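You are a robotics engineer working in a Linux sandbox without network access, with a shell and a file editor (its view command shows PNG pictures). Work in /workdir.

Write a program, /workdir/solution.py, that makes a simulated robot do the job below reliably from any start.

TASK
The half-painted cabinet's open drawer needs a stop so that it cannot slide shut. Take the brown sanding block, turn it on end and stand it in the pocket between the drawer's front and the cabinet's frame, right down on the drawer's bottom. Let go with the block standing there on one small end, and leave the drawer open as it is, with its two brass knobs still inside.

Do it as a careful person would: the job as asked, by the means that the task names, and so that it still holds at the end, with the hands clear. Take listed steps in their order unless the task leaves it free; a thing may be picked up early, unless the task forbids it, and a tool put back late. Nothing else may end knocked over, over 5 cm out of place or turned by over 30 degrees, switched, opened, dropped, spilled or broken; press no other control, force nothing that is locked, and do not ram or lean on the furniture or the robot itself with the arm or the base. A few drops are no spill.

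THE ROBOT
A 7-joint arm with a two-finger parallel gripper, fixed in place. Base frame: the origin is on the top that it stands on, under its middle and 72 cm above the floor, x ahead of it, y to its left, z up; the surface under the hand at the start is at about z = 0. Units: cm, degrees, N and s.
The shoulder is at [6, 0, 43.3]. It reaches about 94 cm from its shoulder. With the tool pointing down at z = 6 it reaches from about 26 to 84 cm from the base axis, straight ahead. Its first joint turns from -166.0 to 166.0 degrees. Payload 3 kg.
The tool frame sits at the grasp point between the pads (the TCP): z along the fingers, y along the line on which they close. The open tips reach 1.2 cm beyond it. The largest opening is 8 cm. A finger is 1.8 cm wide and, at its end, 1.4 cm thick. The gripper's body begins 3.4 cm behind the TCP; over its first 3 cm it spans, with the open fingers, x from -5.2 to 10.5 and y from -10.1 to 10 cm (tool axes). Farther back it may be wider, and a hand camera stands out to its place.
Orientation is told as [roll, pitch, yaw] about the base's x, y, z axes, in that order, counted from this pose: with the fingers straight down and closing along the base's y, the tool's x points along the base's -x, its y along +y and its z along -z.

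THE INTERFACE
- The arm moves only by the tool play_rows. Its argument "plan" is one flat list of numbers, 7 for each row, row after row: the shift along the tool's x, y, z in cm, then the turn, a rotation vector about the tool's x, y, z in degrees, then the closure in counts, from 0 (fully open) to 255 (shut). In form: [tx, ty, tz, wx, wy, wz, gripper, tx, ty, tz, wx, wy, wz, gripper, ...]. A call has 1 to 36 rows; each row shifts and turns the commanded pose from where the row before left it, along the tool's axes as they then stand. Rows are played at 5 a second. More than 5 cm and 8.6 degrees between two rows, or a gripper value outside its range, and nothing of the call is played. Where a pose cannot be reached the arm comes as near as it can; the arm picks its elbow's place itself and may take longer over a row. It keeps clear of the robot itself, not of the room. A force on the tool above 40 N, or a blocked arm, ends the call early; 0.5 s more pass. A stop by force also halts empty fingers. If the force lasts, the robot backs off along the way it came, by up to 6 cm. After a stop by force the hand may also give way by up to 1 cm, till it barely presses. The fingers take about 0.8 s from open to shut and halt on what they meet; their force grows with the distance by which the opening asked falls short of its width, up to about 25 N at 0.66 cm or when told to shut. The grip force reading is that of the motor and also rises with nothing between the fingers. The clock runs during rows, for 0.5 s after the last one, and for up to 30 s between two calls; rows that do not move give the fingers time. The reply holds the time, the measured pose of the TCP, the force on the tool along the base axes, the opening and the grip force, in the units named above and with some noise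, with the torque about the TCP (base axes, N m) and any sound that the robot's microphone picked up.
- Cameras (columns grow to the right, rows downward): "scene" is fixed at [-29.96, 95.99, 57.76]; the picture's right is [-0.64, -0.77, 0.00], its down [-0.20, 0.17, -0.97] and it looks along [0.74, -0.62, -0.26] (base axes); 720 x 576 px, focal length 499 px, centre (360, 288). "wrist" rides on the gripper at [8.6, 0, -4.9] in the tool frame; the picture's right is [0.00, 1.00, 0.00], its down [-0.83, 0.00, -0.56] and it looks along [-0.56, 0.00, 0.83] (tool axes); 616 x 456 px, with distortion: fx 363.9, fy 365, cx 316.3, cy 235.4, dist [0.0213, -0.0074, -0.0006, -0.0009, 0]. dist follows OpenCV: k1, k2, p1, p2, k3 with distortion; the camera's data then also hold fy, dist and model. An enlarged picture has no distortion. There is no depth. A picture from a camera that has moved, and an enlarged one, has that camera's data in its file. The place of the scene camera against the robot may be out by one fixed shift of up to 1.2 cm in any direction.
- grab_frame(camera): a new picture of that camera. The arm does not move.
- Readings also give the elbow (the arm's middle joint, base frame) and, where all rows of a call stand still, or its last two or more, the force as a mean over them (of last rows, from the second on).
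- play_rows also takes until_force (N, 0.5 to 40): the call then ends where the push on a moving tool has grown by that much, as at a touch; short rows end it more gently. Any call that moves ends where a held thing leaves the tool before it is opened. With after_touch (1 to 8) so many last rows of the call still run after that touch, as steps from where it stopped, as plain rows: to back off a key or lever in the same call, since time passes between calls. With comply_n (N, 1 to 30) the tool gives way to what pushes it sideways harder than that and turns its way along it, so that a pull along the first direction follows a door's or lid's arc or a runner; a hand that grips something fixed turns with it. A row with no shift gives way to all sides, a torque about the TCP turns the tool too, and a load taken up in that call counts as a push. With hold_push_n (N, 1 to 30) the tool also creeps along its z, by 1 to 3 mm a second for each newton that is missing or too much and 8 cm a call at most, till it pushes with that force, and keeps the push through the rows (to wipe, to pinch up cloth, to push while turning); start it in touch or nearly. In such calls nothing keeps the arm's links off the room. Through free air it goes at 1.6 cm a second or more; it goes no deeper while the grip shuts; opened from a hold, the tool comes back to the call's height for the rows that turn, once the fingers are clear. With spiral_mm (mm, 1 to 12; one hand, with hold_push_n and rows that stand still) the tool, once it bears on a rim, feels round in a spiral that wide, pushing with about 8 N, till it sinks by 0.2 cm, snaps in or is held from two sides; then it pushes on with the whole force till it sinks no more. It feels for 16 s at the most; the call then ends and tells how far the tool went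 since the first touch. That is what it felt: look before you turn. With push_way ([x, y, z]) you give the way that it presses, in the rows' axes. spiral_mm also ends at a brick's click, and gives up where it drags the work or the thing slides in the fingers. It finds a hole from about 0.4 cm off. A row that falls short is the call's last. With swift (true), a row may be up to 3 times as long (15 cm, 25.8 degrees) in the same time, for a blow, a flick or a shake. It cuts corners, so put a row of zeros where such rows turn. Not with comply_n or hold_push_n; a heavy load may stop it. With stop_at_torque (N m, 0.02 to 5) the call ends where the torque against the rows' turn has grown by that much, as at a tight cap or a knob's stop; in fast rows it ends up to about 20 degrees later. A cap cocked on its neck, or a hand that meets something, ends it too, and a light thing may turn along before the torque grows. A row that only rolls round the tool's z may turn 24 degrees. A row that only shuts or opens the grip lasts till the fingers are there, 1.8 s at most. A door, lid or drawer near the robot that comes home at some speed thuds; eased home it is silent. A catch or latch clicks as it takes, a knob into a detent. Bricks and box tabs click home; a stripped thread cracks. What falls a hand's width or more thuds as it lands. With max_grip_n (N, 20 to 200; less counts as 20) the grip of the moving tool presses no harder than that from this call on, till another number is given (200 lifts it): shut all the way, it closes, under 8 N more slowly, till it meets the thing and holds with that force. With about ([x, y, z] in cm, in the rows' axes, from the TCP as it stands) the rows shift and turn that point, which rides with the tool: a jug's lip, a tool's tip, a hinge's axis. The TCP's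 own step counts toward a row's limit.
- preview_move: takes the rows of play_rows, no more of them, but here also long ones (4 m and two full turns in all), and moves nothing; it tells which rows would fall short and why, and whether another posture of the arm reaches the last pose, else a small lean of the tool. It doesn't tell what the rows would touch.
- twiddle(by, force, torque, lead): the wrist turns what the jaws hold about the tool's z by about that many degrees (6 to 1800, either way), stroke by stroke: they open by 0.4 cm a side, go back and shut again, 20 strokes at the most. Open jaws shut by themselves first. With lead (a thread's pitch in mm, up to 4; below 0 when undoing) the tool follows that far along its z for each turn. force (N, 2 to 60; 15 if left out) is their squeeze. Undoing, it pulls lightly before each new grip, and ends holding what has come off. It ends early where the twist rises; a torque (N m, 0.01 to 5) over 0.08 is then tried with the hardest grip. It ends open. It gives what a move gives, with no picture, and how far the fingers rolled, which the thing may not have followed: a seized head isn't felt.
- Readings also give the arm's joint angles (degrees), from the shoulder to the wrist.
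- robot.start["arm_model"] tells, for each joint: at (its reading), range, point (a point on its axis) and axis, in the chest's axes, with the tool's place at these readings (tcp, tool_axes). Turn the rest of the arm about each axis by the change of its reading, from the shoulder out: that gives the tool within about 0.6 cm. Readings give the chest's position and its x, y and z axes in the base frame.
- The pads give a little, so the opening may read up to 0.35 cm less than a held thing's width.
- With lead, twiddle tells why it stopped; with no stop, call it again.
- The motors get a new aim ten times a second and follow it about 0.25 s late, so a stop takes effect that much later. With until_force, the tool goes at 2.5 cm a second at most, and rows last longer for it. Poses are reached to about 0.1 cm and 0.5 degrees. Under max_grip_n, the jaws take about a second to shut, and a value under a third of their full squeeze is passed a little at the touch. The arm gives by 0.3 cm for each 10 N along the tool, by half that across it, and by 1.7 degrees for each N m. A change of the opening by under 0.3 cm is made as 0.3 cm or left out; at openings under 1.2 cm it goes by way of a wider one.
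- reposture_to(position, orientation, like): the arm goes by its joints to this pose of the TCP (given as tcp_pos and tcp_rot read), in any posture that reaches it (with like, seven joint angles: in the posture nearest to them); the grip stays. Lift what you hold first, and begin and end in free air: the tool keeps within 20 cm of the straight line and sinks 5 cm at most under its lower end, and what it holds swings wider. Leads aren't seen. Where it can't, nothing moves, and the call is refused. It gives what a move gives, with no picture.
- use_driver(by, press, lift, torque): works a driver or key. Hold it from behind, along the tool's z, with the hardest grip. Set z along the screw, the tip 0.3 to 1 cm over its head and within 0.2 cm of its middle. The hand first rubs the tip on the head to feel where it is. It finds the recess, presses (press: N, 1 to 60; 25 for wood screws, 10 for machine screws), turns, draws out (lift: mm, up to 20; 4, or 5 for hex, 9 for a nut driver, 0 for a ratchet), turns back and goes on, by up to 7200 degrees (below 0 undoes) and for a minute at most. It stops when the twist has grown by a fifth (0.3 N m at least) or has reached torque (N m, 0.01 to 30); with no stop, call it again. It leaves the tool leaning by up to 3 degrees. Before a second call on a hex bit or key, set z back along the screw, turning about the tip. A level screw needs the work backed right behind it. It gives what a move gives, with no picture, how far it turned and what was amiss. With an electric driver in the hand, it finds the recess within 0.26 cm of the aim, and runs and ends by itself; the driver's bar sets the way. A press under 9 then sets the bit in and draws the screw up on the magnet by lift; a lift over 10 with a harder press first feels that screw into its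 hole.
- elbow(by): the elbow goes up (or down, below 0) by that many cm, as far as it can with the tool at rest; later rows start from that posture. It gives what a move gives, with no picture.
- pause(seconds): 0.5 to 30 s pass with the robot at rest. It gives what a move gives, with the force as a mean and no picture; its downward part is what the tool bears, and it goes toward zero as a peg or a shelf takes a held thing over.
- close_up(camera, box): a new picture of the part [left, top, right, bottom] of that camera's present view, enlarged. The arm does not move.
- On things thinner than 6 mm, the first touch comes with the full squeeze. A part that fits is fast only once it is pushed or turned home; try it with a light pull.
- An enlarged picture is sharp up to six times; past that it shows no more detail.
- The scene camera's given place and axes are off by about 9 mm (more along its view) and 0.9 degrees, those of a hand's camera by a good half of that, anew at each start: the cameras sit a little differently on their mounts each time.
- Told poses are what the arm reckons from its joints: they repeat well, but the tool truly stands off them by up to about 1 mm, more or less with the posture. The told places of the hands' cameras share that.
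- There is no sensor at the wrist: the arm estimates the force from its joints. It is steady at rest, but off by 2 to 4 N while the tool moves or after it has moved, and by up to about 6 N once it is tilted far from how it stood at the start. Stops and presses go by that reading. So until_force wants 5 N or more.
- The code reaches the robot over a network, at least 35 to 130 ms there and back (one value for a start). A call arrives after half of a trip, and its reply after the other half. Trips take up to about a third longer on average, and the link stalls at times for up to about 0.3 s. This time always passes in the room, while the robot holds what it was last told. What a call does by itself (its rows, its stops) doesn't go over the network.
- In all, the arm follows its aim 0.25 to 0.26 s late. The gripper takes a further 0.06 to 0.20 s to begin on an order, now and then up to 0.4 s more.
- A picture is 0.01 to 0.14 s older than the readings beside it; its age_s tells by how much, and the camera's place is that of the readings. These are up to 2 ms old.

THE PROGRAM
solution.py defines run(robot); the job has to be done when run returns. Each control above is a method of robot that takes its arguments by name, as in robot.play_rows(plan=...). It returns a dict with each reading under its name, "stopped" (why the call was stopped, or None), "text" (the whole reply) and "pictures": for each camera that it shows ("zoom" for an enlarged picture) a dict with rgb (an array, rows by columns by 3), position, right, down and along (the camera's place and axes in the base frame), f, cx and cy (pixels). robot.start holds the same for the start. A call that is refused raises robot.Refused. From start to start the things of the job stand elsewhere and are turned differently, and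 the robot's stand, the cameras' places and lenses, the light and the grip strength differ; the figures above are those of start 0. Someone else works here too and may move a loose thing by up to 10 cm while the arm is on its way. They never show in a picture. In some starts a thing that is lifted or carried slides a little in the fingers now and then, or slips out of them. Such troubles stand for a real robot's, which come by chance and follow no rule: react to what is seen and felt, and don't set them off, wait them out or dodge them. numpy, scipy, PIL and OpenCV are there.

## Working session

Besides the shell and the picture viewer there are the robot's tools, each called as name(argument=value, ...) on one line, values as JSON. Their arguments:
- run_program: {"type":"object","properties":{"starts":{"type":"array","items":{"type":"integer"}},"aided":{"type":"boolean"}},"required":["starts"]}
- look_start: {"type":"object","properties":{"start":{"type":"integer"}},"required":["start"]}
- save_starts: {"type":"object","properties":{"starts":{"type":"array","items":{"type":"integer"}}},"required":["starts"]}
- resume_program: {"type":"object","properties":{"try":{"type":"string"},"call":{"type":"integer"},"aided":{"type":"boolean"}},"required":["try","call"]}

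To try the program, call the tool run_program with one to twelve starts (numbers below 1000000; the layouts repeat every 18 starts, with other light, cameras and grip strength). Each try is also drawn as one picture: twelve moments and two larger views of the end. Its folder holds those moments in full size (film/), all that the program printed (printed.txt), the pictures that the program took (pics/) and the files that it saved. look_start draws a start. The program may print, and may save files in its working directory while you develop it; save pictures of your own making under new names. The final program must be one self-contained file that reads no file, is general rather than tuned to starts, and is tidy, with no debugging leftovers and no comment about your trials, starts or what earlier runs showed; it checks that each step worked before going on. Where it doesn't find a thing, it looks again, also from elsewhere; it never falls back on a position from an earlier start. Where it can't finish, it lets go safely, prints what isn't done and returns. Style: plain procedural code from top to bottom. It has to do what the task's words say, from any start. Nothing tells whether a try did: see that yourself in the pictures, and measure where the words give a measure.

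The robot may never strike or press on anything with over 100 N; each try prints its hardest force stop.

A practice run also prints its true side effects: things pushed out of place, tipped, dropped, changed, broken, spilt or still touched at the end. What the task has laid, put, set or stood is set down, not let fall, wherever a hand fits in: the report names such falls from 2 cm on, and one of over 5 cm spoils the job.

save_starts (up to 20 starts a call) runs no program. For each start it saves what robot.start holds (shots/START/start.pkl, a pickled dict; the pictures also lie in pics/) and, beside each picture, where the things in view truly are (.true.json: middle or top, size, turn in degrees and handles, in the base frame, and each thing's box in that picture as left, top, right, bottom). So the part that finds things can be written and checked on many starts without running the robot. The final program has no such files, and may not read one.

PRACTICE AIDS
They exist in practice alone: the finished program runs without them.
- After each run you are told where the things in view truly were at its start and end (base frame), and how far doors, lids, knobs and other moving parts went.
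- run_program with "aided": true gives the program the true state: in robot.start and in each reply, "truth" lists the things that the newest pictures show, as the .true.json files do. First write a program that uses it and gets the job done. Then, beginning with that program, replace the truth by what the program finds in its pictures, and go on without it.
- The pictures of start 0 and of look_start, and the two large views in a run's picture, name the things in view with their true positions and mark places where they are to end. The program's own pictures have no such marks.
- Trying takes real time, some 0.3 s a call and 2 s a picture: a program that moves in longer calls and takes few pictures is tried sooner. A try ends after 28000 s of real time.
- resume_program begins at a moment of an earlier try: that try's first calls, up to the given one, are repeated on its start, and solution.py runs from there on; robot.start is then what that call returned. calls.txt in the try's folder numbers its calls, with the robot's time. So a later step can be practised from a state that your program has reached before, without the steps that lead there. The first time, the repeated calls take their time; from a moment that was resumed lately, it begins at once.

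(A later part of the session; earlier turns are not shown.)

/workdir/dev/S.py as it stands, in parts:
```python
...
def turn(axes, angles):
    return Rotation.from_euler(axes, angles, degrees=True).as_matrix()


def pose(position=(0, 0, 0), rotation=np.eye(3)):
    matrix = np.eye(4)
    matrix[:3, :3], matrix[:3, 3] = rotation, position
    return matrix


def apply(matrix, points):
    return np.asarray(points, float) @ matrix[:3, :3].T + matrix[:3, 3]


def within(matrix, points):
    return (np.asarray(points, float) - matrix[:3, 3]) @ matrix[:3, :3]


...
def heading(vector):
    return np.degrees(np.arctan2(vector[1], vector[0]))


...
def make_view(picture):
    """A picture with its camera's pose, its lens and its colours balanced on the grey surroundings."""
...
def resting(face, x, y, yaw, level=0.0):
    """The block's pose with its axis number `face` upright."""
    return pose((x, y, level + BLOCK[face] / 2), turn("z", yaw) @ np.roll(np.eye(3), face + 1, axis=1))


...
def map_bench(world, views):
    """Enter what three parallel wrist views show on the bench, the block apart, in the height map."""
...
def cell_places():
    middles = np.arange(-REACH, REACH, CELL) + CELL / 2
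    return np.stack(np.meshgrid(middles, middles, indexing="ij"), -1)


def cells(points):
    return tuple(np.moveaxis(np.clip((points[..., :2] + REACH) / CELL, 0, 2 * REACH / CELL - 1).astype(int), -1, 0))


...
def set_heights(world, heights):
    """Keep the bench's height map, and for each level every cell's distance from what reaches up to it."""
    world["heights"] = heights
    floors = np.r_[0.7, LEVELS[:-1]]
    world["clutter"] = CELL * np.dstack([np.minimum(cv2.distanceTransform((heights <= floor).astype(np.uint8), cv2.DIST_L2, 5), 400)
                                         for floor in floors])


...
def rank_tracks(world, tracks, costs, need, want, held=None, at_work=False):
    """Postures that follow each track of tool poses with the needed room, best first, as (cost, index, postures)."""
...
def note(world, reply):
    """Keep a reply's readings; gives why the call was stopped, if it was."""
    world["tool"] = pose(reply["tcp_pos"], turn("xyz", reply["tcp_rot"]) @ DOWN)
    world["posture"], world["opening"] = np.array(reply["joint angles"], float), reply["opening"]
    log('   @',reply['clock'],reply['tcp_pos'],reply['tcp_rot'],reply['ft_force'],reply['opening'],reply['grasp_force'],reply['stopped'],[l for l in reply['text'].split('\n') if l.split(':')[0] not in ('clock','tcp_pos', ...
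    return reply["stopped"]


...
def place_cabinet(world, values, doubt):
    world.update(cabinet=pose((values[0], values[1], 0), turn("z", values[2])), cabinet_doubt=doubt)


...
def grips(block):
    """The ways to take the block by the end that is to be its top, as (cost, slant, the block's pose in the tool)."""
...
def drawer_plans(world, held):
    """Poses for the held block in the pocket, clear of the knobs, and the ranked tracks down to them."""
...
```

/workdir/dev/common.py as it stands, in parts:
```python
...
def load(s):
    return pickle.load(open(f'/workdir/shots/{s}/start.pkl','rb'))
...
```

run_program(starts=[0,1,2,3,4,5,6,7,8], aided=true)

```text
start 0: the program ran to its end; ended at 23 s after 22 calls; force stops 0; side effects: none; picture: runs/007_start0/film.png
truly, at the start (base frame, cm): sanding block middle [37.3, 63.5, 1.5], turned -136.0 degrees; drawer top [46.5, 35.2, 42.4], turned -90.0 degrees; wet paint brush middle [54.6, 22.7, 53.7], turned 91.0 degrees; spare brass knob middle [45.0, 25.0, 43.7], turned -90.0 degrees; cabinet drawer middle [45.7, 35.2, 45.1], slid to 13.0 (shut 0.0, open 13.0); brass drop pull middle [36.0, 35.1, 44.4], turned to 0.0 degrees (shut 0.0, open 150.0); spare brass knob middle [45.0, 46.0, 43.7], turned -90.0 degrees
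truly, at the end (base frame, cm): sanding block middle [37.3, 63.5, 1.5], turned -136.0 degrees; brass drop pull middle [36.0, 35.1, 44.4], turned to 0.0 degrees (shut 0.0, open 150.0); cabinet drawer middle [45.7, 35.2, 45.1], slid to 13.0 (shut 0.0, open 13.0)
truly, parts that move: cabinet drawer slides from 0 (shut) to 130 (open) mm: 130 at the start, 130 to 130 on the way, 130 at the end; brass drop pull turns from 0 (shut) to 150 (open) degrees: 0 at the start, 0 to 0 on the way, 0 at the end; mirror door turns from 0 (shut) to 120 (open) degrees: 0 at the start, 0 to 0 on the way, 0 at the end

start 1: the program ran to its end; ended at 24 s after 22 calls; force stops 0; side effects: none; picture: runs/007_start1/film.png
truly, at the start (base frame, cm): sanding block middle [52.8, -40.7, 1.5], turned 150.0 degrees; drawer top [25.2, -46.5, 42.4], turned 180.0 degrees; wet paint brush middle [12.7, -54.6, 53.7], turned 1.0 degrees; cabinet drawer middle [25.2, -45.7, 45.1], slid to 13.0 (shut 0.0, open 13.0); brass drop pull middle [25.1, -36.0, 44.4], turned to 0.0 degrees (shut 0.0, open 150.0); spare brass knob middle [15.0, -45.0, 43.7], turned 180.0 degrees; spare brass knob middle [36.0, -45.0, 43.7], turned 180.0 degrees; mirrored cabinet middle [25.2, -61.5, 34.1], turned 180.0 degrees; mirror door middle [25.2, -52.9, 25.1], turned to 0.0 degrees (shut 0.0, open 120.0)
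truly, at the end (base frame, cm): sanding block middle [52.8, -40.7, 1.5], turned 150.0 degrees; brass drop pull middle [25.1, -36.0, 44.4], turned to 0.0 degrees (shut 0.0, open 150.0); cabinet drawer middle [25.2, -45.7, 45.1], slid to 13.0 (shut 0.0, open 13.0)
truly, parts that move: cabinet drawer slides from 0 (shut) to 130 (open) mm: 130 at the start, 130 to 130 on the way, 130 at the end; brass drop pull turns from 0 (shut) to 150 (open) degrees: 0 at the start, 0 to 0 on the way, 0 at the end; mirror door turns from 0 (shut) to 120 (open) degrees: 0 at the start, 0 to 0 on the way, 0 at the end

start 2: the program ran to its end; ended at 24 s after 23 calls; force stops 0; side effects: none; picture: runs/007_start2/film.png
truly, at the start (base frame, cm): sanding block middle [74.6, 14.6, 1.5], turned 110.0 degrees; drawer top [54.3, -11.5, 42.4], turned -135.0 degrees; wet paint brush middle [51.1, -26.1, 53.7], turned 46.0 degrees; spare brass knob middle [46.0, -17.7, 43.7], turned -135.0 degrees; brass drop pull middle [46.7, -4.1, 44.4], turned to 0.0 degrees (shut 0.0, open 150.0); cabinet drawer middle [53.7, -10.9, 45.1], slid to 13.0 (shut 0.0, open 13.0); spare brass knob middle [60.8, -2.8, 43.7], turned -135.0 degrees; mirrored cabinet middle [64.9, -22.1, 34.1], turned -135.0 degrees
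truly, at the end (base frame, cm): sanding block middle [74.6, 14.6, 1.5], turned 110.0 degrees; brass drop pull middle [46.7, -4.1, 44.4], turned to 0.0 degrees (shut 0.0, open 150.0); cabinet drawer middle [53.7, -10.9, 45.1], slid to 13.0 (shut 0.0, open 13.0)
truly, parts that move: brass drop pull turns from 0 (shut) to 150 (open) degrees: 0 at the start, 0 to 0 on the way, 0 at the end; cabinet drawer slides from 0 (shut) to 130 (open) mm: 130 at the start, 130 to 130 on the way, 130 at the end; mirror door turns from 0 (shut) to 120 (open) degrees: 0 at the start, 0 to 0 on the way, 0 at the end

start 3: the program ran to its end; ended at 27 s after 21 calls; force stops 0; side effects: none; picture: runs/007_start3/film.png
truly, at the start (base frame, cm): sanding block middle [39.4, 59.7, 1.5], turned -48.0 degrees; brass drop pull middle [36.0, 30.1, 44.4], turned to 0.0 degrees (shut 0.0, open 150.0)
truly, at the end (base frame, cm): sanding block middle [39.4, 59.7, 1.5], turned -48.0 degrees; brass drop pull middle [36.0, 30.1, 44.4], turned to 0.0 degrees (shut 0.0, open 150.0); cabinet drawer middle [45.7, 30.2, 45.1], slid to 13.0 (shut 0.0, open 13.0)
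truly, parts that move: brass drop pull turns from 0 (shut) to 150 (open) degrees: 0 at the start, 0 to 0 on the way, 0 at the end; cabinet drawer slides from 0 (shut) to 130 (open) mm: 130 at the start, 130 to 130 on the way, 130 at the end; mirror door turns from 0 (shut) to 120 (open) degrees: 0 at the start, 0 to 0 on the way, 0 at the end

start 4: the program ran to its end; ended at 28 s after 23 calls; force stops 0; side effects: none; picture: runs/007_start4/film.png
truly, at the start (base frame, cm): sanding block middle [36.0, 49.1, 1.5], turned -156.0 degrees; wet paint brush middle [54.6, 12.7, 53.7], turned 91.0 degrees; spare brass knob middle [45.0, 15.0, 43.7], turned -90.0 degrees; cabinet drawer middle [45.7, 25.2, 45.1], slid to 13.0 (shut 0.0, open 13.0); brass drop pull middle [36.0, 25.1, 44.4], turned to 0.0 degrees (shut 0.0, open 150.0); mirrored cabinet middle [61.5, 25.2, 34.1], turned -90.0 degrees
truly, at the end (base frame, cm): sanding block middle [36.0, 49.1, 1.5], turned -156.0 degrees; brass drop pull middle [36.0, 25.1, 44.4], turned to 0.0 degrees (shut 0.0, open 150.0); cabinet drawer middle [45.7, 25.2, 45.1], slid to 13.0 (shut 0.0, open 13.0)
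truly, parts that move: cabinet drawer slides from 0 (shut) to 130 (open) mm: 130 at the start, 130 to 130 on the way, 130 at the end; brass drop pull turns from 0 (shut) to 150 (open) degrees: 0 at the start, 0 to 0 on the way, 0 at the end; mirror door turns from 0 (shut) to 120 (open) degrees: 0 at the start, 0 to 0 on the way, 0 at the end

start 5: the program ran to its end; ended at 26 s after 22 calls; force stops 0; side effects: none; picture: runs/007_start5/film.png
truly, at the start (base frame, cm): sanding block middle [53.7, 4.7, 1.5], turned 121.0 degrees
truly, at the end (base frame, cm): sanding block middle [53.7, 4.7, 1.5], turned 121.0 degrees; desk fan vanes middle [50.7, 54.0, 26.5], turned to 0.0 degrees (shut 0.0, open 180.0); cabinet drawer middle [74.5, -9.9, 45.1], slid to 13.0 (shut 0.0, open 13.0)
truly, parts that move: cabinet drawer slides from 0 (shut) to 130 (open) mm: 130 at the start, 130 to 130 on the way, 130 at the end; brass drop pull turns from 0 (shut) to 150 (open) degrees: 0 at the start, 0 to 0 on the way, 0 at the end; mirror door turns from 0 (shut) to 120 (open) degrees: 0 at the start, 0 to 0 on the way, 0 at the end; desk fan vanes turns from 0 (shut) to 180 (open) degrees: 0 at the start, 0 to 0 on the way, 0 at the end

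start 6: the program ran to its end; ended at 27 s after 24 calls; force stops 0; side effects: none; picture: runs/007_start6/film.png
truly, at the start (base frame, cm): sanding block middle [66.6, 9.8, 1.5], turned -175.0 degrees; brass drop pull middle [43.2, -7.7, 44.4], turned to 0.0 degrees (shut 0.0, open 150.0); cabinet drawer middle [50.1, -14.4, 45.1], slid to 13.0 (shut 0.0, open 13.0); wet paint brush middle [47.6, -29.6, 53.7], turned 46.0 degrees
truly, at the end (base frame, cm): sanding block middle [66.6, 9.8, 1.5], turned -175.0 degrees; cabinet drawer middle [50.1, -14.4, 45.1], slid to 13.0 (shut 0.0, open 13.0)
truly, parts that move: brass drop pull turns from 0 (shut) to 150 (open) degrees: 0 at the start, 0 to 0 on the way, 0 at the end; cabinet drawer slides from 0 (shut) to 130 (open) mm: 130 at the start, 130 to 130 on the way, 130 at the end; mirror door turns from 0 (shut) to 120 (open) degrees: 0 at the start, 0 to 0 on the way, 0 at the end

start 7: the program ran to its end; ended at 27 s after 22 calls; force stops 0; side effects: none; picture: runs/007_start7/film.png
truly, at the start (base frame, cm): sanding block middle [74.7, 14.2, 1.5], turned 9.0 degrees; drawer top [54.3, -11.5, 42.4], turned -135.0 degrees; brass drop pull middle [46.7, -4.1, 44.4], turned to 0.0 degrees (shut 0.0, open 150.0); cabinet drawer middle [53.7, -10.9, 45.1], slid to 13.0 (shut 0.0, open 13.0); spare brass knob middle [60.8, -2.8, 43.7], turned -135.0 degrees; spare brass knob middle [46.0, -17.7, 43.7], turned -135.0 degrees; wet paint brush middle [51.1, -26.1, 53.7], turned 46.0 degrees; mirrored cabinet middle [64.9, -22.1, 34.1], turned -135.0 degrees; mirror door middle [58.7, -16.1, 25.1], turned to 0.0 degrees (shut 0.0, open 120.0)
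truly, at the end (base frame, cm): sanding block middle [74.7, 14.2, 1.5], turned 9.0 degrees; brass drop pull middle [46.7, -4.1, 44.4], turned to 0.0 degrees (shut 0.0, open 150.0); cabinet drawer middle [53.7, -10.9, 45.1], slid to 13.0 (shut 0.0, open 13.0)
truly, parts that move: brass drop pull turns from 0 (shut) to 150 (open) degrees: 0 at the start, 0 to 0 on the way, 0 at the end; cabinet drawer slides from 0 (shut) to 130 (open) mm: 130 at the start, 130 to 130 on the way, 130 at the end; mirror door turns from 0 (shut) to 120 (open) degrees: 0 at the start, 0 to 0 on the way, 0 at the end

start 8: the program ran to its end; ended at 27 s after 24 calls; force stops 0; side effects: none; picture: runs/007_start8/film.png
truly, at the start (base frame, cm): sanding block middle [68.8, 7.6, 1.5], turned 10.0 degrees; brass drop pull middle [43.2, -7.7, 44.4], turned to 0.0 degrees (shut 0.0, open 150.0); cabinet drawer middle [50.1, -14.4, 45.1], slid to 13.0 (shut 0.0, open 13.0); wet paint brush middle [47.6, -29.6, 53.7], turned 46.0 degrees
truly, at the end (base frame, cm): sanding block middle [68.8, 7.6, 1.5], turned 10.0 degrees; brass drop pull middle [43.2, -7.7, 44.4], turned to 0.0 degrees (shut 0.0, open 150.0); cabinet drawer middle [50.1, -14.4, 45.1], slid to 13.0 (shut 0.0, open 13.0)
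truly, parts that move: brass drop pull turns from 0 (shut) to 150 (open) degrees: 0 at the start, 0 to 0 on the way, 0 at the end; cabinet drawer slides from 0 (shut) to 130 (open) mm: 130 at the start, 130 to 130 on the way, 130 at the end; mirror door turns from 0 (shut) to 120 (open) degrees: 0 at the start, 0 to 0 on the way, 0 at the end; desk fan vanes turns from 0 (shut) to 180 (open) degrees: 0 at the start, 0 to 0 on the way, 0 at the end
```

run_program(starts=[9,10,11,12,13,14,15,16,17], aided=true)

```text
start 9: the program ran to its end; ended at 43 s after 32 calls; force stops 0; side effects: none; picture: runs/008_start9/film.png
truly, at the start (base frame, cm): sanding block middle [40.8, -34.5, 1.5], turned -39.0 degrees; brass drop pull middle [36.0, -59.9, 44.4], turned to 0.0 degrees (shut 0.0, open 150.0)
truly, at the end (base frame, cm): sanding block middle [40.8, -34.5, 1.5], turned -39.0 degrees; brass drop pull middle [36.0, -59.9, 44.4], turned to 0.0 degrees (shut 0.0, open 150.0)
truly, parts that move: brass drop pull turns from 0 (shut) to 150 (open) degrees: 0 at the start, 0 to 0 on the way, 0 at the end
Trying again: there is no clear way to the drawer.
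Trying again: there is no clear way to the drawer.
Trying again: there is no clear way to the drawer.
Trying again: there is no clear way to the drawer.
Trying again: there is no clear way to the drawer.
Trying again: there is no clear way to the drawer.
Trying again: there is no clear way to the drawer.
Trying again: there is no clear way to the drawer.
Trying again: there is no clear way to the drawer.
Trying again: there is no clear way to the drawer.
Trying again: there is no clear way to the drawer.
Trying again: there is no clear way to the drawer.
Trying again: there is no clear way to the drawer.
Trying again: there is no clear way to the drawer.
Trying again: there is no clear way to the drawer.
Trying again: there is no clear way to the drawer.
Not done.

start 10: the program ran to its end; ended at 24 s after 23 calls; force stops 0; side effects: none; picture: runs/008_start10/film.png
truly, at the start (base frame, cm): sanding block middle [35.7, 55.2, 1.5], turned -156.0 degrees; brass drop pull middle [36.0, 25.1, 44.4], turned to 0.0 degrees (shut 0.0, open 150.0)
truly, at the end (base frame, cm): sanding block middle [35.7, 55.2, 1.5], turned -156.0 degrees; brass drop pull middle [36.0, 25.1, 44.4], turned to 0.0 degrees (shut 0.0, open 150.0); cabinet drawer middle [45.7, 25.2, 45.1], slid to 13.0 (shut 0.0, open 13.0)
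truly, parts that move: brass drop pull turns from 0 (shut) to 150 (open) degrees: 0 at the start, 0 to 0 on the way, 0 at the end; cabinet drawer slides from 0 (shut) to 130 (open) mm: 130 at the start, 130 to 130 on the way, 130 at the end; mirror door turns from 0 (shut) to 120 (open) degrees: 0 at the start, 0 to 0 on the way, 0 at the end

start 11: the program ran to its end; ended at 25 s after 23 calls; force stops 0; side effects: none; picture: runs/008_start11/film.png
truly, at the start (base frame, cm): sanding block middle [36.4, 62.3, 1.5], turned -94.0 degrees; brass drop pull middle [36.0, 30.1, 44.4], turned to 0.0 degrees (shut 0.0, open 150.0); cabinet drawer middle [45.7, 30.2, 45.1], slid to 13.0 (shut 0.0, open 13.0); spare brass knob middle [45.0, 41.0, 43.7], turned -90.0 degrees; spare brass knob middle [45.0, 20.0, 43.7], turned -90.0 degrees; wet paint brush middle [54.6, 17.7, 53.7], turned 91.0 degrees; mirrored cabinet middle [61.5, 30.2, 34.1], turned -90.0 degrees; mirror door middle [52.9, 30.2, 25.1], turned to 0.0 degrees (shut 0.0, open 120.0)
truly, at the end (base frame, cm): sanding block middle [36.4, 62.3, 1.5], turned -94.0 degrees; cabinet drawer middle [45.7, 30.2, 45.1], slid to 13.0 (shut 0.0, open 13.0)
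truly, parts that move: brass drop pull turns from 0 (shut) to 150 (open) degrees: 0 at the start, 0 to 0 on the way, 0 at the end; cabinet drawer slides from 0 (shut) to 130 (open) mm: 130 at the start, 130 to 130 on the way, 130 at the end; mirror door turns from 0 (shut) to 120 (open) degrees: 0 at the start, 0 to 0 on the way, 0 at the end

start 12: the program ran to its end; ended at 22 s after 22 calls; force stops 0; side effects: none; picture: runs/008_start12/film.png
truly, at the start (base frame, cm): sanding block middle [73.5, 15.0, 1.5], turned -103.0 degrees; drawer top [54.3, -11.5, 42.4], turned -135.0 degrees; wet paint brush middle [51.1, -26.1, 53.7], turned 46.0 degrees; spare brass knob middle [46.0, -17.7, 43.7], turned -135.0 degrees; cabinet drawer middle [53.7, -10.9, 45.1], slid to 13.0 (shut 0.0, open 13.0); brass drop pull middle [46.7, -4.1, 44.4], turned to 0.0 degrees (shut 0.0, open 150.0); spare brass knob middle [60.8, -2.8, 43.7], turned -135.0 degrees; mirrored cabinet middle [64.9, -22.1, 34.1], turned -135.0 degrees
truly, at the end (base frame, cm): sanding block middle [73.5, 15.0, 1.5], turned -103.0 degrees; cabinet drawer middle [53.7, -10.9, 45.1], slid to 13.0 (shut 0.0, open 13.0)
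truly, parts that move: cabinet drawer slides from 0 (shut) to 130 (open) mm: 130 at the start, 130 to 130 on the way, 130 at the end; brass drop pull turns from 0 (shut) to 150 (open) degrees: 0 at the start, 0 to 0 on the way, 0 at the end; mirror door turns from 0 (shut) to 120 (open) degrees: 0 at the start, 0 to 0 on the way, 0 at the end

start 13: the program ran to its end; ended at 29 s after 26 calls; force stops 0; side effects: none; picture: runs/008_start13/film.png
truly, at the start (base frame, cm): sanding block middle [42.5, -9.4, 1.5], turned 64.0 degrees
truly, at the end (base frame, cm): sanding block middle [42.5, -9.4, 1.5], turned 64.0 degrees; cabinet drawer middle [45.7, -39.8, 45.1], slid to 13.0 (shut 0.0, open 13.0); brass drop pull middle [36.0, -39.9, 44.4], turned to 0.0 degrees (shut 0.0, open 150.0)
truly, parts that move: cabinet drawer slides from 0 (shut) to 130 (open) mm: 130 at the start, 130 to 130 on the way, 130 at the end; brass drop pull turns from 0 (shut) to 150 (open) degrees: 0 at the start, 0 to 0 on the way, 0 at the end; mirror door turns from 0 (shut) to 120 (open) degrees: 0 at the start, 0 to 0 on the way, 0 at the end; desk fan vanes turns from 0 (shut) to 180 (open) degrees: 0 at the start, 0 to 0 on the way, 0 at the end

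start 14: the program ran to its end; ended at 26 s after 20 calls; force stops 0; side effects: none; picture: runs/008_start14/film.png
truly, at the start (base frame, cm): sanding block middle [42.4, 59.8, 1.5], turned 44.0 degrees; brass drop pull middle [36.0, 30.1, 44.4], turned to 0.0 degrees (shut 0.0, open 150.0); cabinet drawer middle [45.7, 30.2, 45.1], slid to 13.0 (shut 0.0, open 13.0)
truly, at the end (base frame, cm): sanding block middle [42.4, 59.8, 1.5], turned 44.0 degrees; brass drop pull middle [36.0, 30.1, 44.4], turned to 0.0 degrees (shut 0.0, open 150.0); cabinet drawer middle [45.7, 30.2, 45.1], slid to 13.0 (shut 0.0, open 13.0)
truly, parts that move: brass drop pull turns from 0 (shut) to 150 (open) degrees: 0 at the start, 0 to 0 on the way, 0 at the end; cabinet drawer slides from 0 (shut) to 130 (open) mm: 130 at the start, 130 to 130 on the way, 130 at the end; mirror door turns from 0 (shut) to 120 (open) degrees: 0 at the start, 0 to 0 on the way, 0 at the end

start 15: the program ran to its end; ended at 26 s after 22 calls; force stops 0; side effects: none; picture: runs/008_start15/film.png
truly, at the start (base frame, cm): sanding block middle [39.0, 61.3, 1.5], turned -89.0 degrees; brass drop pull middle [36.0, 30.1, 44.4], turned to 0.0 degrees (shut 0.0, open 150.0); cabinet drawer middle [45.7, 30.2, 45.1], slid to 13.0 (shut 0.0, open 13.0); spare brass knob middle [45.0, 20.0, 43.7], turned -90.0 degrees
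truly, at the end (base frame, cm): sanding block middle [39.0, 61.3, 1.5], turned -89.0 degrees; brass drop pull middle [36.0, 30.1, 44.4], turned to 0.0 degrees (shut 0.0, open 150.0); cabinet drawer middle [45.7, 30.2, 45.1], slid to 13.0 (shut 0.0, open 13.0)
truly, parts that move: brass drop pull turns from 0 (shut) to 150 (open) degrees: 0 at the start, 0 to 0 on the way, 0 at the end; cabinet drawer slides from 0 (shut) to 130 (open) mm: 130 at the start, 130 to 130 on the way, 130 at the end; mirror door turns from 0 (shut) to 120 (open) degrees: 0 at the start, 0 to 0 on the way, 0 at the end

start 16: the program ran to its end; ended at 38 s after 27 calls; force stops 0; side effects: none; picture: runs/008_start16/film.png
truly, at the start (base frame, cm): sanding block middle [56.2, -43.2, 1.5], turned -122.0 degrees; drawer top [30.2, -46.5, 42.4], turned 180.0 degrees; cabinet drawer middle [30.2, -45.7, 45.1], slid to 13.0 (shut 0.0, open 13.0); spare brass knob middle [41.0, -45.0, 43.7], turned 180.0 degrees; brass drop pull middle [30.1, -36.0, 44.4], turned to 0.0 degrees (shut 0.0, open 150.0); wet paint brush middle [17.7, -54.6, 53.7], turned 1.0 degrees; mirrored cabinet middle [30.2, -61.5, 34.1], turned 180.0 degrees
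truly, at the end (base frame, cm): sanding block middle [56.2, -43.2, 1.5], turned -122.0 degrees; cabinet drawer middle [30.2, -45.7, 45.1], slid to 13.0 (shut 0.0, open 13.0); mirror door middle [30.2, -52.9, 25.1], turned to 0.0 degrees (shut 0.0, open 120.0); teal paint jar middle [42.0, -34.0, 4.4], turned 160.0 degrees; mirrored cabinet middle [30.2, -61.5, 34.1], turned 180.0 degrees; teal paint jar lid middle [52.5, -22.5, 0.7], turned 180.0 degrees
truly, parts that move: cabinet drawer slides from 0 (shut) to 130 (open) mm: 130 at the start, 130 to 130 on the way, 130 at the end; brass drop pull turns from 0 (shut) to 150 (open) degrees: 0 at the start, 0 to 0 on the way, 0 at the end; mirror door turns from 0 (shut) to 120 (open) degrees: 0 at the start, 0 to 0 on the way, 0 at the end
Trying again: there is no clear way to a view of the block.
Trying again: there is no clear way to a view of the block.
Trying again: there is no clear way to a view of the block.
Trying again: there is no clear way to a view of the block.
Trying again: there is no clear way to a view of the block.
Trying again: there is no clear way to a view of the block.
Trying again: there is no clear way to a view of the block.
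Trying again: there is no clear way to a view of the block.
Trying again: there is no clear way to a view of the block.
Trying again: there is no clear way to a view of the block.
Trying again: there is no clear way to a view of the block.
Trying again: there is no clear way to a view of the block.
Trying again: there is no clear way to a view of the block.
Trying again: there is no clear way to a view of the block.
Trying again: there is no clear way to a view of the block.
Trying again: there is no clear way to a view of the block.
Not done.

start 17: the program ran to its end; ended at 23 s after 22 calls; force stops 0; side effects: none; picture: runs/008_start17/film.png
truly, at the start (base frame, cm): sanding block middle [37.0, 57.1, 1.5], turned -152.0 degrees; drawer top [46.5, 25.2, 42.4], turned -90.0 degrees; wet paint brush middle [54.6, 12.7, 53.7], turned 91.0 degrees; brass drop pull middle [36.0, 25.1, 44.4], turned to 0.0 degrees (shut 0.0, open 150.0); cabinet drawer middle [45.7, 25.2, 45.1], slid to 13.0 (shut 0.0, open 13.0); spare brass knob middle [45.0, 15.0, 43.7], turned -90.0 degrees; spare brass knob middle [45.0, 36.0, 43.7], turned -90.0 degrees
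truly, at the end (base frame, cm): sanding block middle [37.0, 57.1, 1.5], turned -152.0 degrees; cabinet drawer middle [45.7, 25.2, 45.1], slid to 13.0 (shut 0.0, open 13.0)
truly, parts that move: brass drop pull turns from 0 (shut) to 150 (open) degrees: 0 at the start, 0 to 0 on the way, 0 at the end; cabinet drawer slides from 0 (shut) to 130 (open) mm: 130 at the start, 130 to 130 on the way, 130 at the end; mirror door turns from 0 (shut) to 120 (open) degrees: 0 at the start, 0 to 0 on the way, 0 at the end
```

```bash
cd /workdir/runs && for s in 9 16; do echo == $s; grep -v '^   @' 008_start$s/log.txt | head -24 | cut -c1-150; done; mkdir -p ../dev/W; for d in 007_start* 008_start*; do k=${d#*start}; [ -f $d/world.pkl ] && cp $d/world.pkl ../dev/W/$k.pkl; echo $k $(grep adjust $d/log.txt | tail -1) '|' $(grep TRUTH $d/log.txt | tail -1) '|' $(grep '^cabinet' $d/log.txt | tail -1) $(grep '^knobs' $d/log.txt | tail -1); done; du -sh ../dev/W; cd ../dev; python -c "
import pickle;c=pickle.load(open('cab.pkl','rb'));import numpy as np;print({k:np.round(v,2).tolist() for k,v in (c.items() if isinstance(c,dict) else enumerate(c))})"
```

```text
== 9
TROUBLE there is no clear way to the drawer
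TROUBLE there is no clear way to the drawer
TROUBLE there is no clear way to the drawer
TROUBLE there is no clear way to the drawer
TROUBLE there is no clear way to the drawer
TROUBLE there is no clear way to the drawer
TROUBLE there is no clear way to the drawer
TROUBLE there is no clear way to the drawer
TROUBLE there is no clear way to the drawer
TROUBLE there is no clear way to the drawer
TROUBLE there is no clear way to the drawer
TROUBLE there is no clear way to the drawer
TROUBLE there is no clear way to the drawer
TROUBLE there is no clear way to the drawer
TROUBLE there is no clear way to the drawer
TROUBLE there is no clear way to the drawer
== 16
go the drawer 137 14 [np.float64(6.0), np.float64(7.0)] 2
travel [-62.  -3.   0.  71.   2. 115.  30.] dev 6.3 elbow [[0.1 0.2]] room [15.5]
TRUTH [56.2, -43.2, 1.5] -122.0 0 [0.0, 3.0]
cabinet [ 30.49 -52.3  -90.34  12.91] 0.93
knobs [[-7.1, 10.7], [-7.1, -10.3]]
patch 0.93 [  2.   55.7 -43.3  57.9] 0.07
patch 0.77 [  1.  -20.2 -21.  133.8] 0.005
go a view of the bench 130 34 [np.float64(5.227499819084582), np.float64(7.0)] 3
travel [-40.  13.   9.  88.  -1.  76.  76.] dev 3.9 elbow [[0.4 0.1]] room [7.7]
travel [-35.  19.   1.  97.   4.  64.  84.] dev 1.0 elbow [[0.1 0.1]] room [5.2]
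TRUTH [56.2, -43.2, 1.5] -122.0 0 [0.0, 3.0]
refine 2 [ 56.3  -43.5   58.03] 67 67 0.045
adjust 1 [  2.    56.23 -43.61  57.93] [ 0.    0.08 -0.15 -0.07 -0.01 -0.01] 0.44
TROUBLE there is no clear way to a view of the block
TROUBLE there is no clear way to a view of the block
TROUBLE there is no clear way to a view of the block
TROUBLE there is no clear way to a view of the block
TROUBLE there is no clear way to a view of the block
TROUBLE there is no clear way to a view of the block
TROUBLE there is no clear way to a view of the block
TROUBLE there is no clear way to a view of the block
TROUBLE there is no clear way to a view of the block
TROUBLE there is no clear way to a view of the block
TROUBLE there is no clear way to a view of the block
0 adjust 1 [ 2. 37.26 63.52 43.64] [ 0.19 0.95 -0.41 -0.09 0.23 -0.2 ] 0.39 | TRUTH [37.3, 63.5, 1.5] -136.0 0 [0.0, 3.0] | cabinet [52.17 35.21 -0.17 12.85] 0.92 knobs [[-7.0, 10.7], [-7.0, -10.4]]
1 adjust 1 [ 2. 52.84 -40.79 149.66] [ 0.12 -0.12 -0.6 -0.04 0.15 0.51] 0.37 | TRUTH [52.8, -40.7, 1.5] 150.0 0 [0.0, 3.0] | cabinet [ 25.18 -52.28 -90.13 12.97] 0.93 knobs [[-7.2, 10.7], [-7.1, -10.3]]
2 adjust 1 [ 2. 74.63 14.5 109.38] [ 0.37 -0.09 0.7 -0.02 -0.02 0.23] 0.37 | TRUTH [74.6, 14.6, 1.5] 110.0 0 [0.0, 3.0] | cabinet [ 58.3 -15.58 -44.73 12.52] 0.94 knobs [[-7.2, 10.7], [-7.1, -10.3]]
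3 adjust 1 [ 2. 39.44 59.68 131.83] [ 0.58 -0.1 -0.12 0.03 -0.1 0.12] 0.51 | TRUTH [39.4, 59.7, 1.5] -48.0 0 [0.0, 3.0] | cabinet [52.17 30.32 -0.21 12.77] 0.92 knobs [[-7.1, 10.6], [-7.0, -10.3]]
4 adjust 1 [ 2. 36.03 49.08 24.3 ] [-0.29 -0.48 -0.51 0.09 -0.01 -0.44] 0.32 | TRUTH [36.0, 49.1, 1.5] -156.0 0 [0.0, 3.0] | cabinet [52.14 25.22 -0.36 12.9 ] 0.94 knobs [[-7.2, -10.3], [-7.2, 10.7]]
5 adjust 1 [ 2. 53.79 4.67 120.36] [-1.03 -0.02 -1. -0.46 0.01 0.04] 0.65 | TRUTH [53.7, 4.7, 1.5] 121.0 0 [0.0, 3.0] | cabinet [79.12 -5.4 45.18 13.13] 0.92 knobs [[-7.2, 10.8], [-7.4, -10.1]]
6 adjust 1 [ 2. 66.68 9.78 5.13] [ 0.54 -0.16 1.03 0.05 0.02 0.11] 0.34 | TRUTH [66.6, 9.8, 1.5] -175.0 0 [0.0, 3.0] | cabinet [ 55. -19.23 -44.92 13.13] 0.93 knobs [[-7.4, -10.3], [-7.3, 10.6]]
7 adjust 1 [ 2. 74.89 14.17 9.83] [ 0.06 -0.29 -0.27 0.06 0.06 -0.01] 0.4 | TRUTH [74.7, 14.2, 1.5] 9.0 0 [0.0, 3.0] | cabinet [ 58.51 -15.63 -45.26 13.03] 0.93 knobs [[-7.2, 10.7], [-7.2, -10.3]]
8 adjust 1 [ 2. 68.9 7.52 9.77] [ 0.23 0.31 1.3 -0.25 0.02 -0.26] 0.42 | TRUTH [68.8, 7.6, 1.5] 10.0 0 [0.0, 3.0] | cabinet [ 54.87 -19.1 -45.28 12.75] 0.93 knobs [[-7.1, -10.3], [-7.3, 10.7]]
10 adjust 1 [ 2. 35.68 55.15 23.66] [ 0.13 -0.06 -0.4 -0.02 0.07 0.02] 0.29 | TRUTH [35.7, 55.2, 1.5] -156.0 0 [0.0, 3.0] | cabinet [52.21 25.31 0.57 13.08] 0.93 knobs [[-7.2, 10.6], [-7.4, -10.3]]
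11 adjust 1 [ 2. 36.49 62.29 86.03] [-0.25 -0.25 0.55 -0.06 -0. -0.56] 0.35 | TRUTH [36.4, 62.3, 1.5] -94.0 0 [0.0, 3.0] | cabinet [52.14 30.24 0.12 12.73] 0.93 knobs [[-7.1, 10.7], [-7.2, -10.3]]
12 adjust 1 [ 2. 73.65 14.93 77.3 ] [-0.49 -0.06 -0.21 -0.06 0.23 -0.07] 0.48 | TRUTH [73.5, 15.0, 1.5] -103.0 0 [0.0, 3.0] | cabinet [ 58.21 -15.52 -45.27 12.34] 0.93 knobs [[-7.2, -10.3], [-7.3, 10.7]]
13 adjust 1 [ 2. 42.62 -9.51 64.43] [-0.02 -0.11 0.54 -0.17 0.33 -0.1 ] 0.56 | TRUTH [42.5, -9.4, 1.5] 64.0 0 [0.0, 3.0] | cabinet [ 52.07 -40.01 0.29 12.87] 0.92 knobs [[-7.0, 10.8], [-7.1, -10.0]]
14 adjust 1 [ 2. 42.49 59.78 44.8 ] [-0.15 -0.01 -0.13 -0.04 -0.06 0.32] 0.36 | TRUTH [42.4, 59.8, 1.5] 44.0 0 [0.0, 3.0] | cabinet [52.35 30.23 0.1 12.94] 0.9 knobs [[-7.2, -10.3], [-7.1, 10.8]]
15 adjust 1 [ 2. 38.98 61.29 90.96] [-0.28 -0.11 -0.17 -0.23 0.07 -0. ] 0.49 | TRUTH [39.0, 61.3, 1.5] -89.0 0 [0.0, 3.0] | cabinet [52.1 30.32 -0.22 12.49] 0.93 knobs [[-7.3, 10.6], [-7.2, -10.2]]
16 adjust 1 [ 2. 56.23 -43.61 57.93] [ 0. 0.08 -0.15 -0.07 -0.01 -0.01] 0.44 | TRUTH [56.2, -43.2, 1.5] -122.0 0 [0.0, 3.0] | cabinet [ 30.49 -52.3 -90.34 12.91] 0.93 knobs [[-7.1, 10.7], [-7.1, -10.3]]
17 adjust 1 [ 2. 37.23 57.16 28.56] [-0.47 0.1 0.5 -0.18 -0.06 -0.11] 0.31 | TRUTH [37.0, 57.1, 1.5] -152.0 0 [0.0, 3.0] | cabinet [52.17 25.21 -0.06 12.66] 0.93 knobs [[-7.1, -10.2], [-7.0, 10.7]]
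9 | |
409M	../dev/W
{0: [52.0, 35.2, -0.0], 1: [25.2, -52.0, -90.0], 2: [58.08, -15.34, -45.0], 3: [52.0, 30.2, -0.0], 4: [52.0, 25.2, -0.0], 6: [54.58, -18.94, -45.0], 7: [58.08, -15.34, -45.0], 8: [54.58, -18.94, -45.0], 9: [52.0, -59.8, -0.0], 10: [52.0, 25.2, -0.0], 11: [52.0, 30.2, -0.0], 12: [58.08, -15.34, -45.0], 14: [52.0, 30.2, -0.0], 15: [52.0, 30.2, -0.0], 16: [30.2, -52.0, -90.0], 17: [52.0, 25.2, -0.0], 5: [79.04, -5.52, 45.0], 13: [52.0, -39.8, -0.0]}
```

```bash
cd /workdir/dev && cat common.py | head -30; cat > syn.py <<'E'
import pickle, numpy as np
import S
from common import load
np.set_printoptions(suppress=True,linewidth=200,precision=2)
CAB=pickle.load(open('cab.pkl','rb'))
BLK={0:(37.3,63.5,-136),1:(52.8,-40.7,150),2:(74.6,14.6,110),3:(39.4,59.7,-48),4:(36,49.1,-156),5:(53.7,4.7,121),6:(66.6,9.8,-175),7:(74.7,14.2,9),8:(68.8,7.6,10),9:(40.8,-34.5,-39),10:(35.7,55.2,-156),11:(36.4,62.3,-94),12:(73.5,15,-103),13:(42.5,-9.4,64),14:(42.4,59.8,44),15:(39,61.3,-89),16:(56.2,-43.2,-122),17:(37,57.1,-152)}
def world(s,doubt=2):
    start=load(s)
    arm = {name: np.array(values, float) for name, values in start["arm_model"].items()}
    w = {"arm": {**arm, "chest": np.array(start["chest position"], float)}, "grip": 0,
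             "mount": np.zeros(6), "spots": [], "block": None, "held": None, "surveyed": False, "in_drawer": False,
             "cabinet": None, "drawer_view": None, "drawer_out": 13,'knobs':[(-7,-10.2),(-7,10.8)]}
    S.note(w,start)
    w["camera"] = np.linalg.inv(w["tool"]) @ S.make_view(start["pictures"]["wrist"])["pose"]
    S.set_heights(w, np.full(S.cell_places().shape[:2], S.UNSEEN_HEIGHT))
    S.place_cabinet(w,CAB[s%18],doubt)
    w['block']=S.resting(2,*BLK[s%18])
    return w
E
cat > dbg2.py <<'E'
from syn import *
import itertools
def tracks(w,target,distances,bearings,shifts,slants=(10,20,30,42),sides=(0,)):
    T=[];K=[]
    for distance, bearing, slant,side in itertools.product(distances, bearings, slants,sides):
        axes = S.turn("z", bearing) @ S.turn('x',side) @ S.turn("y", -slant) @ np.array([[0.0, 1, 0], [1, 0, 0], [0, 0, -1]])
        eye = target - distance * axes @ (0, -0.15, 0.99)
        T.append([S.pose(eye + S.turn("z", bearing) @ shift, axes) @ np.linalg.inv(w["camera"]) for shift in shifts]);K.append((distance,bearing,slant,side))
    return T,K
w=world(16)
T,K=tracks(w,w['block'][:3,3],(55,46),range(0,360,30),((0, -3.5, 0), (0, 3.5, 0), (-6, 0, 0)))
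r=S.rank_tracks(w,T,np.zeros(len(T)),-20,6)
best={}
for c,i,p,room,fr in r: best[K[i]]=max(best.get(K[i],-99),round(float(room),1))
print(sorted(best.items()))
w=world(9,5); w['block']=None
T,K=tracks(w,S.apply(w['cabinet'],(-7,0,48)),(30,36,42),range(-100,61,20),((0,0,0),),(10,20,30,42,52))
r=S.rank_tracks(w,T,np.zeros(len(T)),-20,6)
best={}
for c,i,p,room,fr in r: best[K[i]]=max(best.get(K[i],-99),round(float(room),1))
print(sorted(best.items()))
E
python dbg2.py
```

```text
import json,pickle,numpy as np,cv2
from scipy.spatial.transform import Rotation as Rot
def load(s):
    return pickle.load(open(f'/workdir/shots/{s}/start.pkl','rb'))
def truth(s):
    out={}
    for c in('scene','wrist'):
        for t in json.load(open(f'/workdir/shots/{s}/pics/000_{c}.true.json'))['things']:
            out[t['name']]=t
    return out
def cab_from_truth(T):
    if 'brass drop pull' not in T: return None
    p=T['brass drop pull']; left=np.array(p['axis'][:2]); left/=np.linalg.norm(left)
    back=np.array([left[1],-left[0]])
    o=np.array(p['centre'][:2])+16.0*back+0.1*left
    return np.array([o[0],o[1],np.arctan2(back[1],back[0])])
def proj(cam,P):
    d=np.asarray(P,float)-cam['position']
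    z=d@cam['along']; x=d@cam['right']/z; y=d@cam['down']/z
    if 'dist' in cam:
        k1,k2,p1,p2,k3=cam['dist']; r2=np.minimum(x*x+y*y,2); g=1+k1*r2+k2*r2*r2+k3*r2**3
        x,y=x*g+2*p1*x*y+p2*(r2+2*x*x),y*g+p1*(r2+2*y*y)+2*p2*x*y
    return np.stack([cam['cx']+cam['f']*x,cam['cy']+cam.get('fy',cam['f'])*y],-1)
[((46, 0, 20, 0), -4.5), ((46, 0, 30, 0), -5.4), ((46, 0, 42, 0), -7.4), ((46, 30, 10, 0), -1.2), ((46, 30, 20, 0), -5.0), ((46, 30, 30, 0), -7.3), ((46, 30, 42, 0), -12.7), ((46, 60, 10, 0), -1.7), ((46, 60, 20, 0), -4.9), ((46, 60, 30, 0), -8.9), ((46, 60, 42, 0), -12.5), ((46, 90, 10, 0), -3.9), ((46, 90, 20, 0), -4.3), ((46, 90, 30, 0), -6.1), ((46, 120, 10, 0), -4.9), ((46, 120, 20, 0), -5.0), ((46, 120, 30, 0), -4.2), ((46, 150, 10, 0), -4.9), ((46, 150, 20, 0), -4.6), ((46, 180, 10, 0), -7.2), ((46, 210, 10, 0), -6.9), ((46, 210, 20, 0), -0.1), ((46, 210, 30, 0), 6.0), ((46, 240, 10, 0), -6.1), ((46, 240, 20, 0), -3.1), ((46, 240, 30, 0), 3.9), ((46, 240, 42, 0), 6.0), ((46, 270, 20, 0), -4.4), ((46, 270, 30, 0), -0.9), ((46, 270, 42, 0), 6.0), ((46, 300, 20, 0), -4.9), ((46, 300, 30, 0), -5.1), ((46, 300, 42, 0), -0.2), ((46, 330, 20, 0), -5.0), ((46, 330, 30, 0), -5.1), ((46, 330, 42, 0), -5.3), ((55, 0, 20, 0), -3.7), ((55, 0, 30, 0), -5.0), ((55, 0, 42, 0), -7.4), ((55, 30, 10, 0), 2.6), ((55, 30, 20, 0), -3.1), ((55, 30, 30, 0), -7.3), ((55, 30, 42, 0), -11.7), ((55, 60, 10, 0), -0.4), ((55, 60, 20, 0), -5.5), ((55, 60, 30, 0), -8.9), ((55, 90, 10, 0), -1.8), ((55, 90, 20, 0), -3.7), ((55, 120, 10, 0), -3.5), ((55, 120, 20, 0), -3.4), ((55, 150, 10, 0), -2.5), ((55, 150, 20, 0), -1.1), ((55, 210, 10, 0), -3.3), ((55, 210, 20, 0), 2.8), ((55, 210, 30, 0), 6.0), ((55, 240, 10, 0), -3.5), ((55, 240, 20, 0), 0.6), ((55, 240, 30, 0), 6.0), ((55, 240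, 42, 0), 6.0), ((55, 270, 20, 0), -2.3), ((55, 270, 30, 0), 2.8), ((55, 270, 42, 0), 6.0), ((55, 300, 20, 0), -2.7), ((55, 300, 30, 0), -2.1), ((55, 300, 42, 0), 0.8), ((55, 330, 20, 0), -3.8), ((55, 330, 30, 0), -3.5), ((55, 330, 42, 0), -5.0)]
[((30, -100, 52, 0), 2.9), ((30, -80, 42, 0), 6.0), ((30, -80, 52, 0), 6.0), ((30, -60, 42, 0), 6.0), ((30, -60, 52, 0), 6.0), ((30, -40, 42, 0), 6.0), ((30, -40, 52, 0), 6.0), ((30, -20, 42, 0), 6.0), ((30, -20, 52, 0), 6.0), ((30, 0, 52, 0), 6.0), ((36, -100, 52, 0), 5.1), ((36, -80, 42, 0), 6.0), ((36, -80, 52, 0), 6.0), ((36, -60, 42, 0), 6.0), ((36, -60, 52, 0), 6.0), ((36, -40, 42, 0), 6.0), ((36, -40, 52, 0), 6.0), ((36, -20, 52, 0), 6.0), ((36, 0, 52, 0), 6.0), ((42, -100, 52, 0), 6.0), ((42, -80, 52, 0), 6.0), ((42, -60, 52, 0), 6.0), ((42, -40, 52, 0), 6.0), ((42, -20, 52, 0), 6.0)]
```

```bash
cd /workdir/dev && cat > hm.py <<'E'
import pickle, numpy as np, sys, cv2, glob
import S
def draw(w,extra=()):
    # in the cabinet frame: up = +X (to the back), left = +Y
    X,Y=np.meshgrid(np.arange(20,-50,-0.25),np.arange(70,-10,-0.25),indexing='ij')
    P=S.apply(w['cabinet'],np.stack([X,Y,0*X],-1))
    h=w['heights'][S.cells(P)]
    img=cv2.applyColorMap(np.clip(h*16,0,255).astype(np.uint8),cv2.COLORMAP_JET)
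    def px(p): q=S.within(w['cabinet'],p); return (int((70-q[1])*4),int((20-q[0])*4))
    for b in [w['block'],*extra]:
        cv2.polylines(img,[cv2.convexHull(np.array([px(p) for p in S.apply(b,S.CORNERS*S.BLOCK)]))],True,(255,255,255),1)
    cv2.polylines(img,[np.array([px(p) for p in S.apply(w['cabinet'],[(0,-19,0),(19,-19,0),(19,19,0),(0,19,0)])])],True,(255,255,255),1)
    cv2.circle(img,px(S.apply(w['cabinet'],(-18,11.8,0))),18,(255,0,255),1)
    return img
def sheet(ims,name,n=4):
    ims=list(ims)
    while len(ims)%n: ims.append(ims[0]*0)
    cv2.imwrite(name,np.vstack([np.hstack(ims[i:i+n]) for i in range(0,len(ims),n)]))
if __name__=='__main__':
    ims=[]
    for k in range(18):
        try: w=pickle.load(open(f'W/{k}.pkl','rb'))
        except: continue
        if len(sys.argv)>1:
            w['heights']=w['heights']*0+S.UNSEEN_HEIGHT; S.map_bench(w,w['views'])
        im=draw(w); cv2.putText(im,str(k),(5,20),0,0.7,(0,0,0),2); ims.append(im)
    sheet(ims,'hm.png')
E
python hm.py
```

```text
(no output)
```

View /workdir/dev/hm.png

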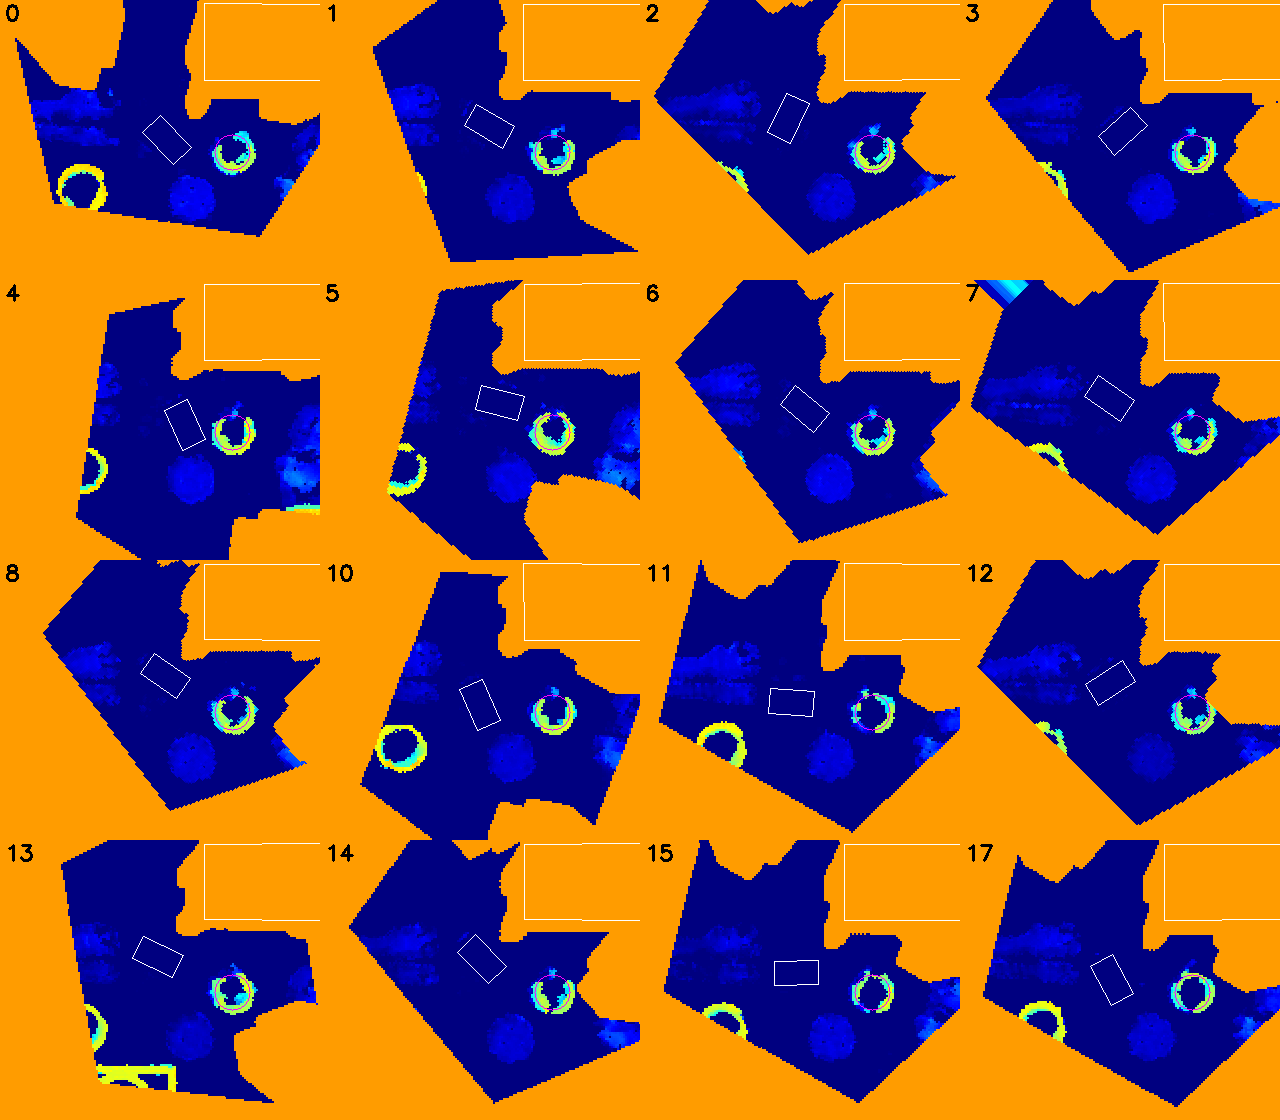

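```bash
cd /workdir/dev && cat > dbg3.py <<'E'
from syn import *
import time
for s in (0,1,2,3,4,5,6,9,13,16):
    w=world(s,0.3); w['block']=None
    b=S.resting(0,50,0,0)
    out=[]
    for cost,sl,tool,held in S.grips(b)[::2]:
        t=time.time(); st,r=S.drawer_plans(w,held)
        if r:
            c,i,p,room,fr=r[0]; loc=np.linalg.inv(w['cabinet'])@st[i]; tl=loc@np.linalg.inv(held)
            out.append(f"{sl[0]}: c{c:.1f} y{loc[1,3]:.0f} yaw{S.heading(tl[:3,1])-90:.0f} room{room:.1f} fr{fr:.1f}")
        else: out.append(f"{sl[0]}: -")
    print(s,' | '.join(out),round(time.time()-t,2))
E
python dbg3.py
```

```text
0 0: c2.8 y2 yaw-0 room1.9 fr7.0 | 10: c0.4 y0 yaw-0 room2.5 fr7.0 | 20: c1.5 y0 yaw-0 room2.0 fr7.0 | 30: c9.1 y4 yaw-12 room1.7 fr7.0 0.07
1 0: c2.9 y2 yaw-0 room1.9 fr7.0 | 10: c0.5 y0 yaw-0 room2.5 fr7.0 | 20: c1.5 y0 yaw-0 room2.0 fr7.0 | 30: c9.1 y4 yaw-12 room1.7 fr7.0 0.08
2 0: c3.1 y2 yaw-0 room1.9 fr7.0 | 10: c0.5 y0 yaw-0 room2.5 fr7.0 | 20: c1.5 y0 yaw-0 room2.0 fr7.0 | 30: c9.0 y4 yaw-12 room1.7 fr7.0 0.07
3 0: c3.1 y2 yaw-0 room1.9 fr7.0 | 10: c0.7 y0 yaw-0 room2.5 fr7.0 | 20: c1.7 y0 yaw-0 room2.0 fr7.0 | 30: c9.0 y4 yaw-12 room1.7 fr7.0 0.07
4 0: c2.9 y2 yaw-0 room1.9 fr7.0 | 10: c0.6 y0 yaw-0 room2.5 fr7.0 | 20: c1.7 y0 yaw-0 room2.0 fr7.0 | 30: c9.3 y4 yaw-12 room1.7 fr7.0 0.07
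5 0: c7.2 y2 yaw-0 room1.9 fr2.2 | 10: c2.1 y2 yaw-0 room2.5 fr5.6 | 20: c2.2 y0 yaw-0 room2.0 fr6.5 | 30: c9.3 y4 yaw-12 room1.7 fr7.0 0.07
6 0: c3.4 y2 yaw-0 room1.9 fr7.0 | 10: c0.9 y0 yaw-0 room2.5 fr7.0 | 20: c1.8 y0 yaw-0 room2.0 fr7.0 | 30: c9.3 y4 yaw-12 room1.7 fr7.0 0.08
9 0: - | 10: c4.2 y2 yaw-12 room2.5 fr3.9 | 20: c2.8 y2 yaw-0 room2.0 fr5.9 | 30: c9.2 y4 yaw-12 room1.7 fr7.0 0.07
13 0: c3.5 y2 yaw-0 room1.9 fr7.0 | 10: c1.1 y0 yaw-0 room2.5 fr7.0 | 20: c2.1 y0 yaw-0 room2.0 fr7.0 | 30: c9.2 y4 yaw-12 room1.7 fr7.0 0.07
16 0: c2.9 y2 yaw-0 room1.9 fr7.0 | 10: c0.6 y0 yaw-0 room2.5 fr7.0 | 20: c1.7 y0 yaw-0 room2.0 fr7.0 | 30: c9.2 y4 yaw-12 room1.7 fr7.0 0.08
```

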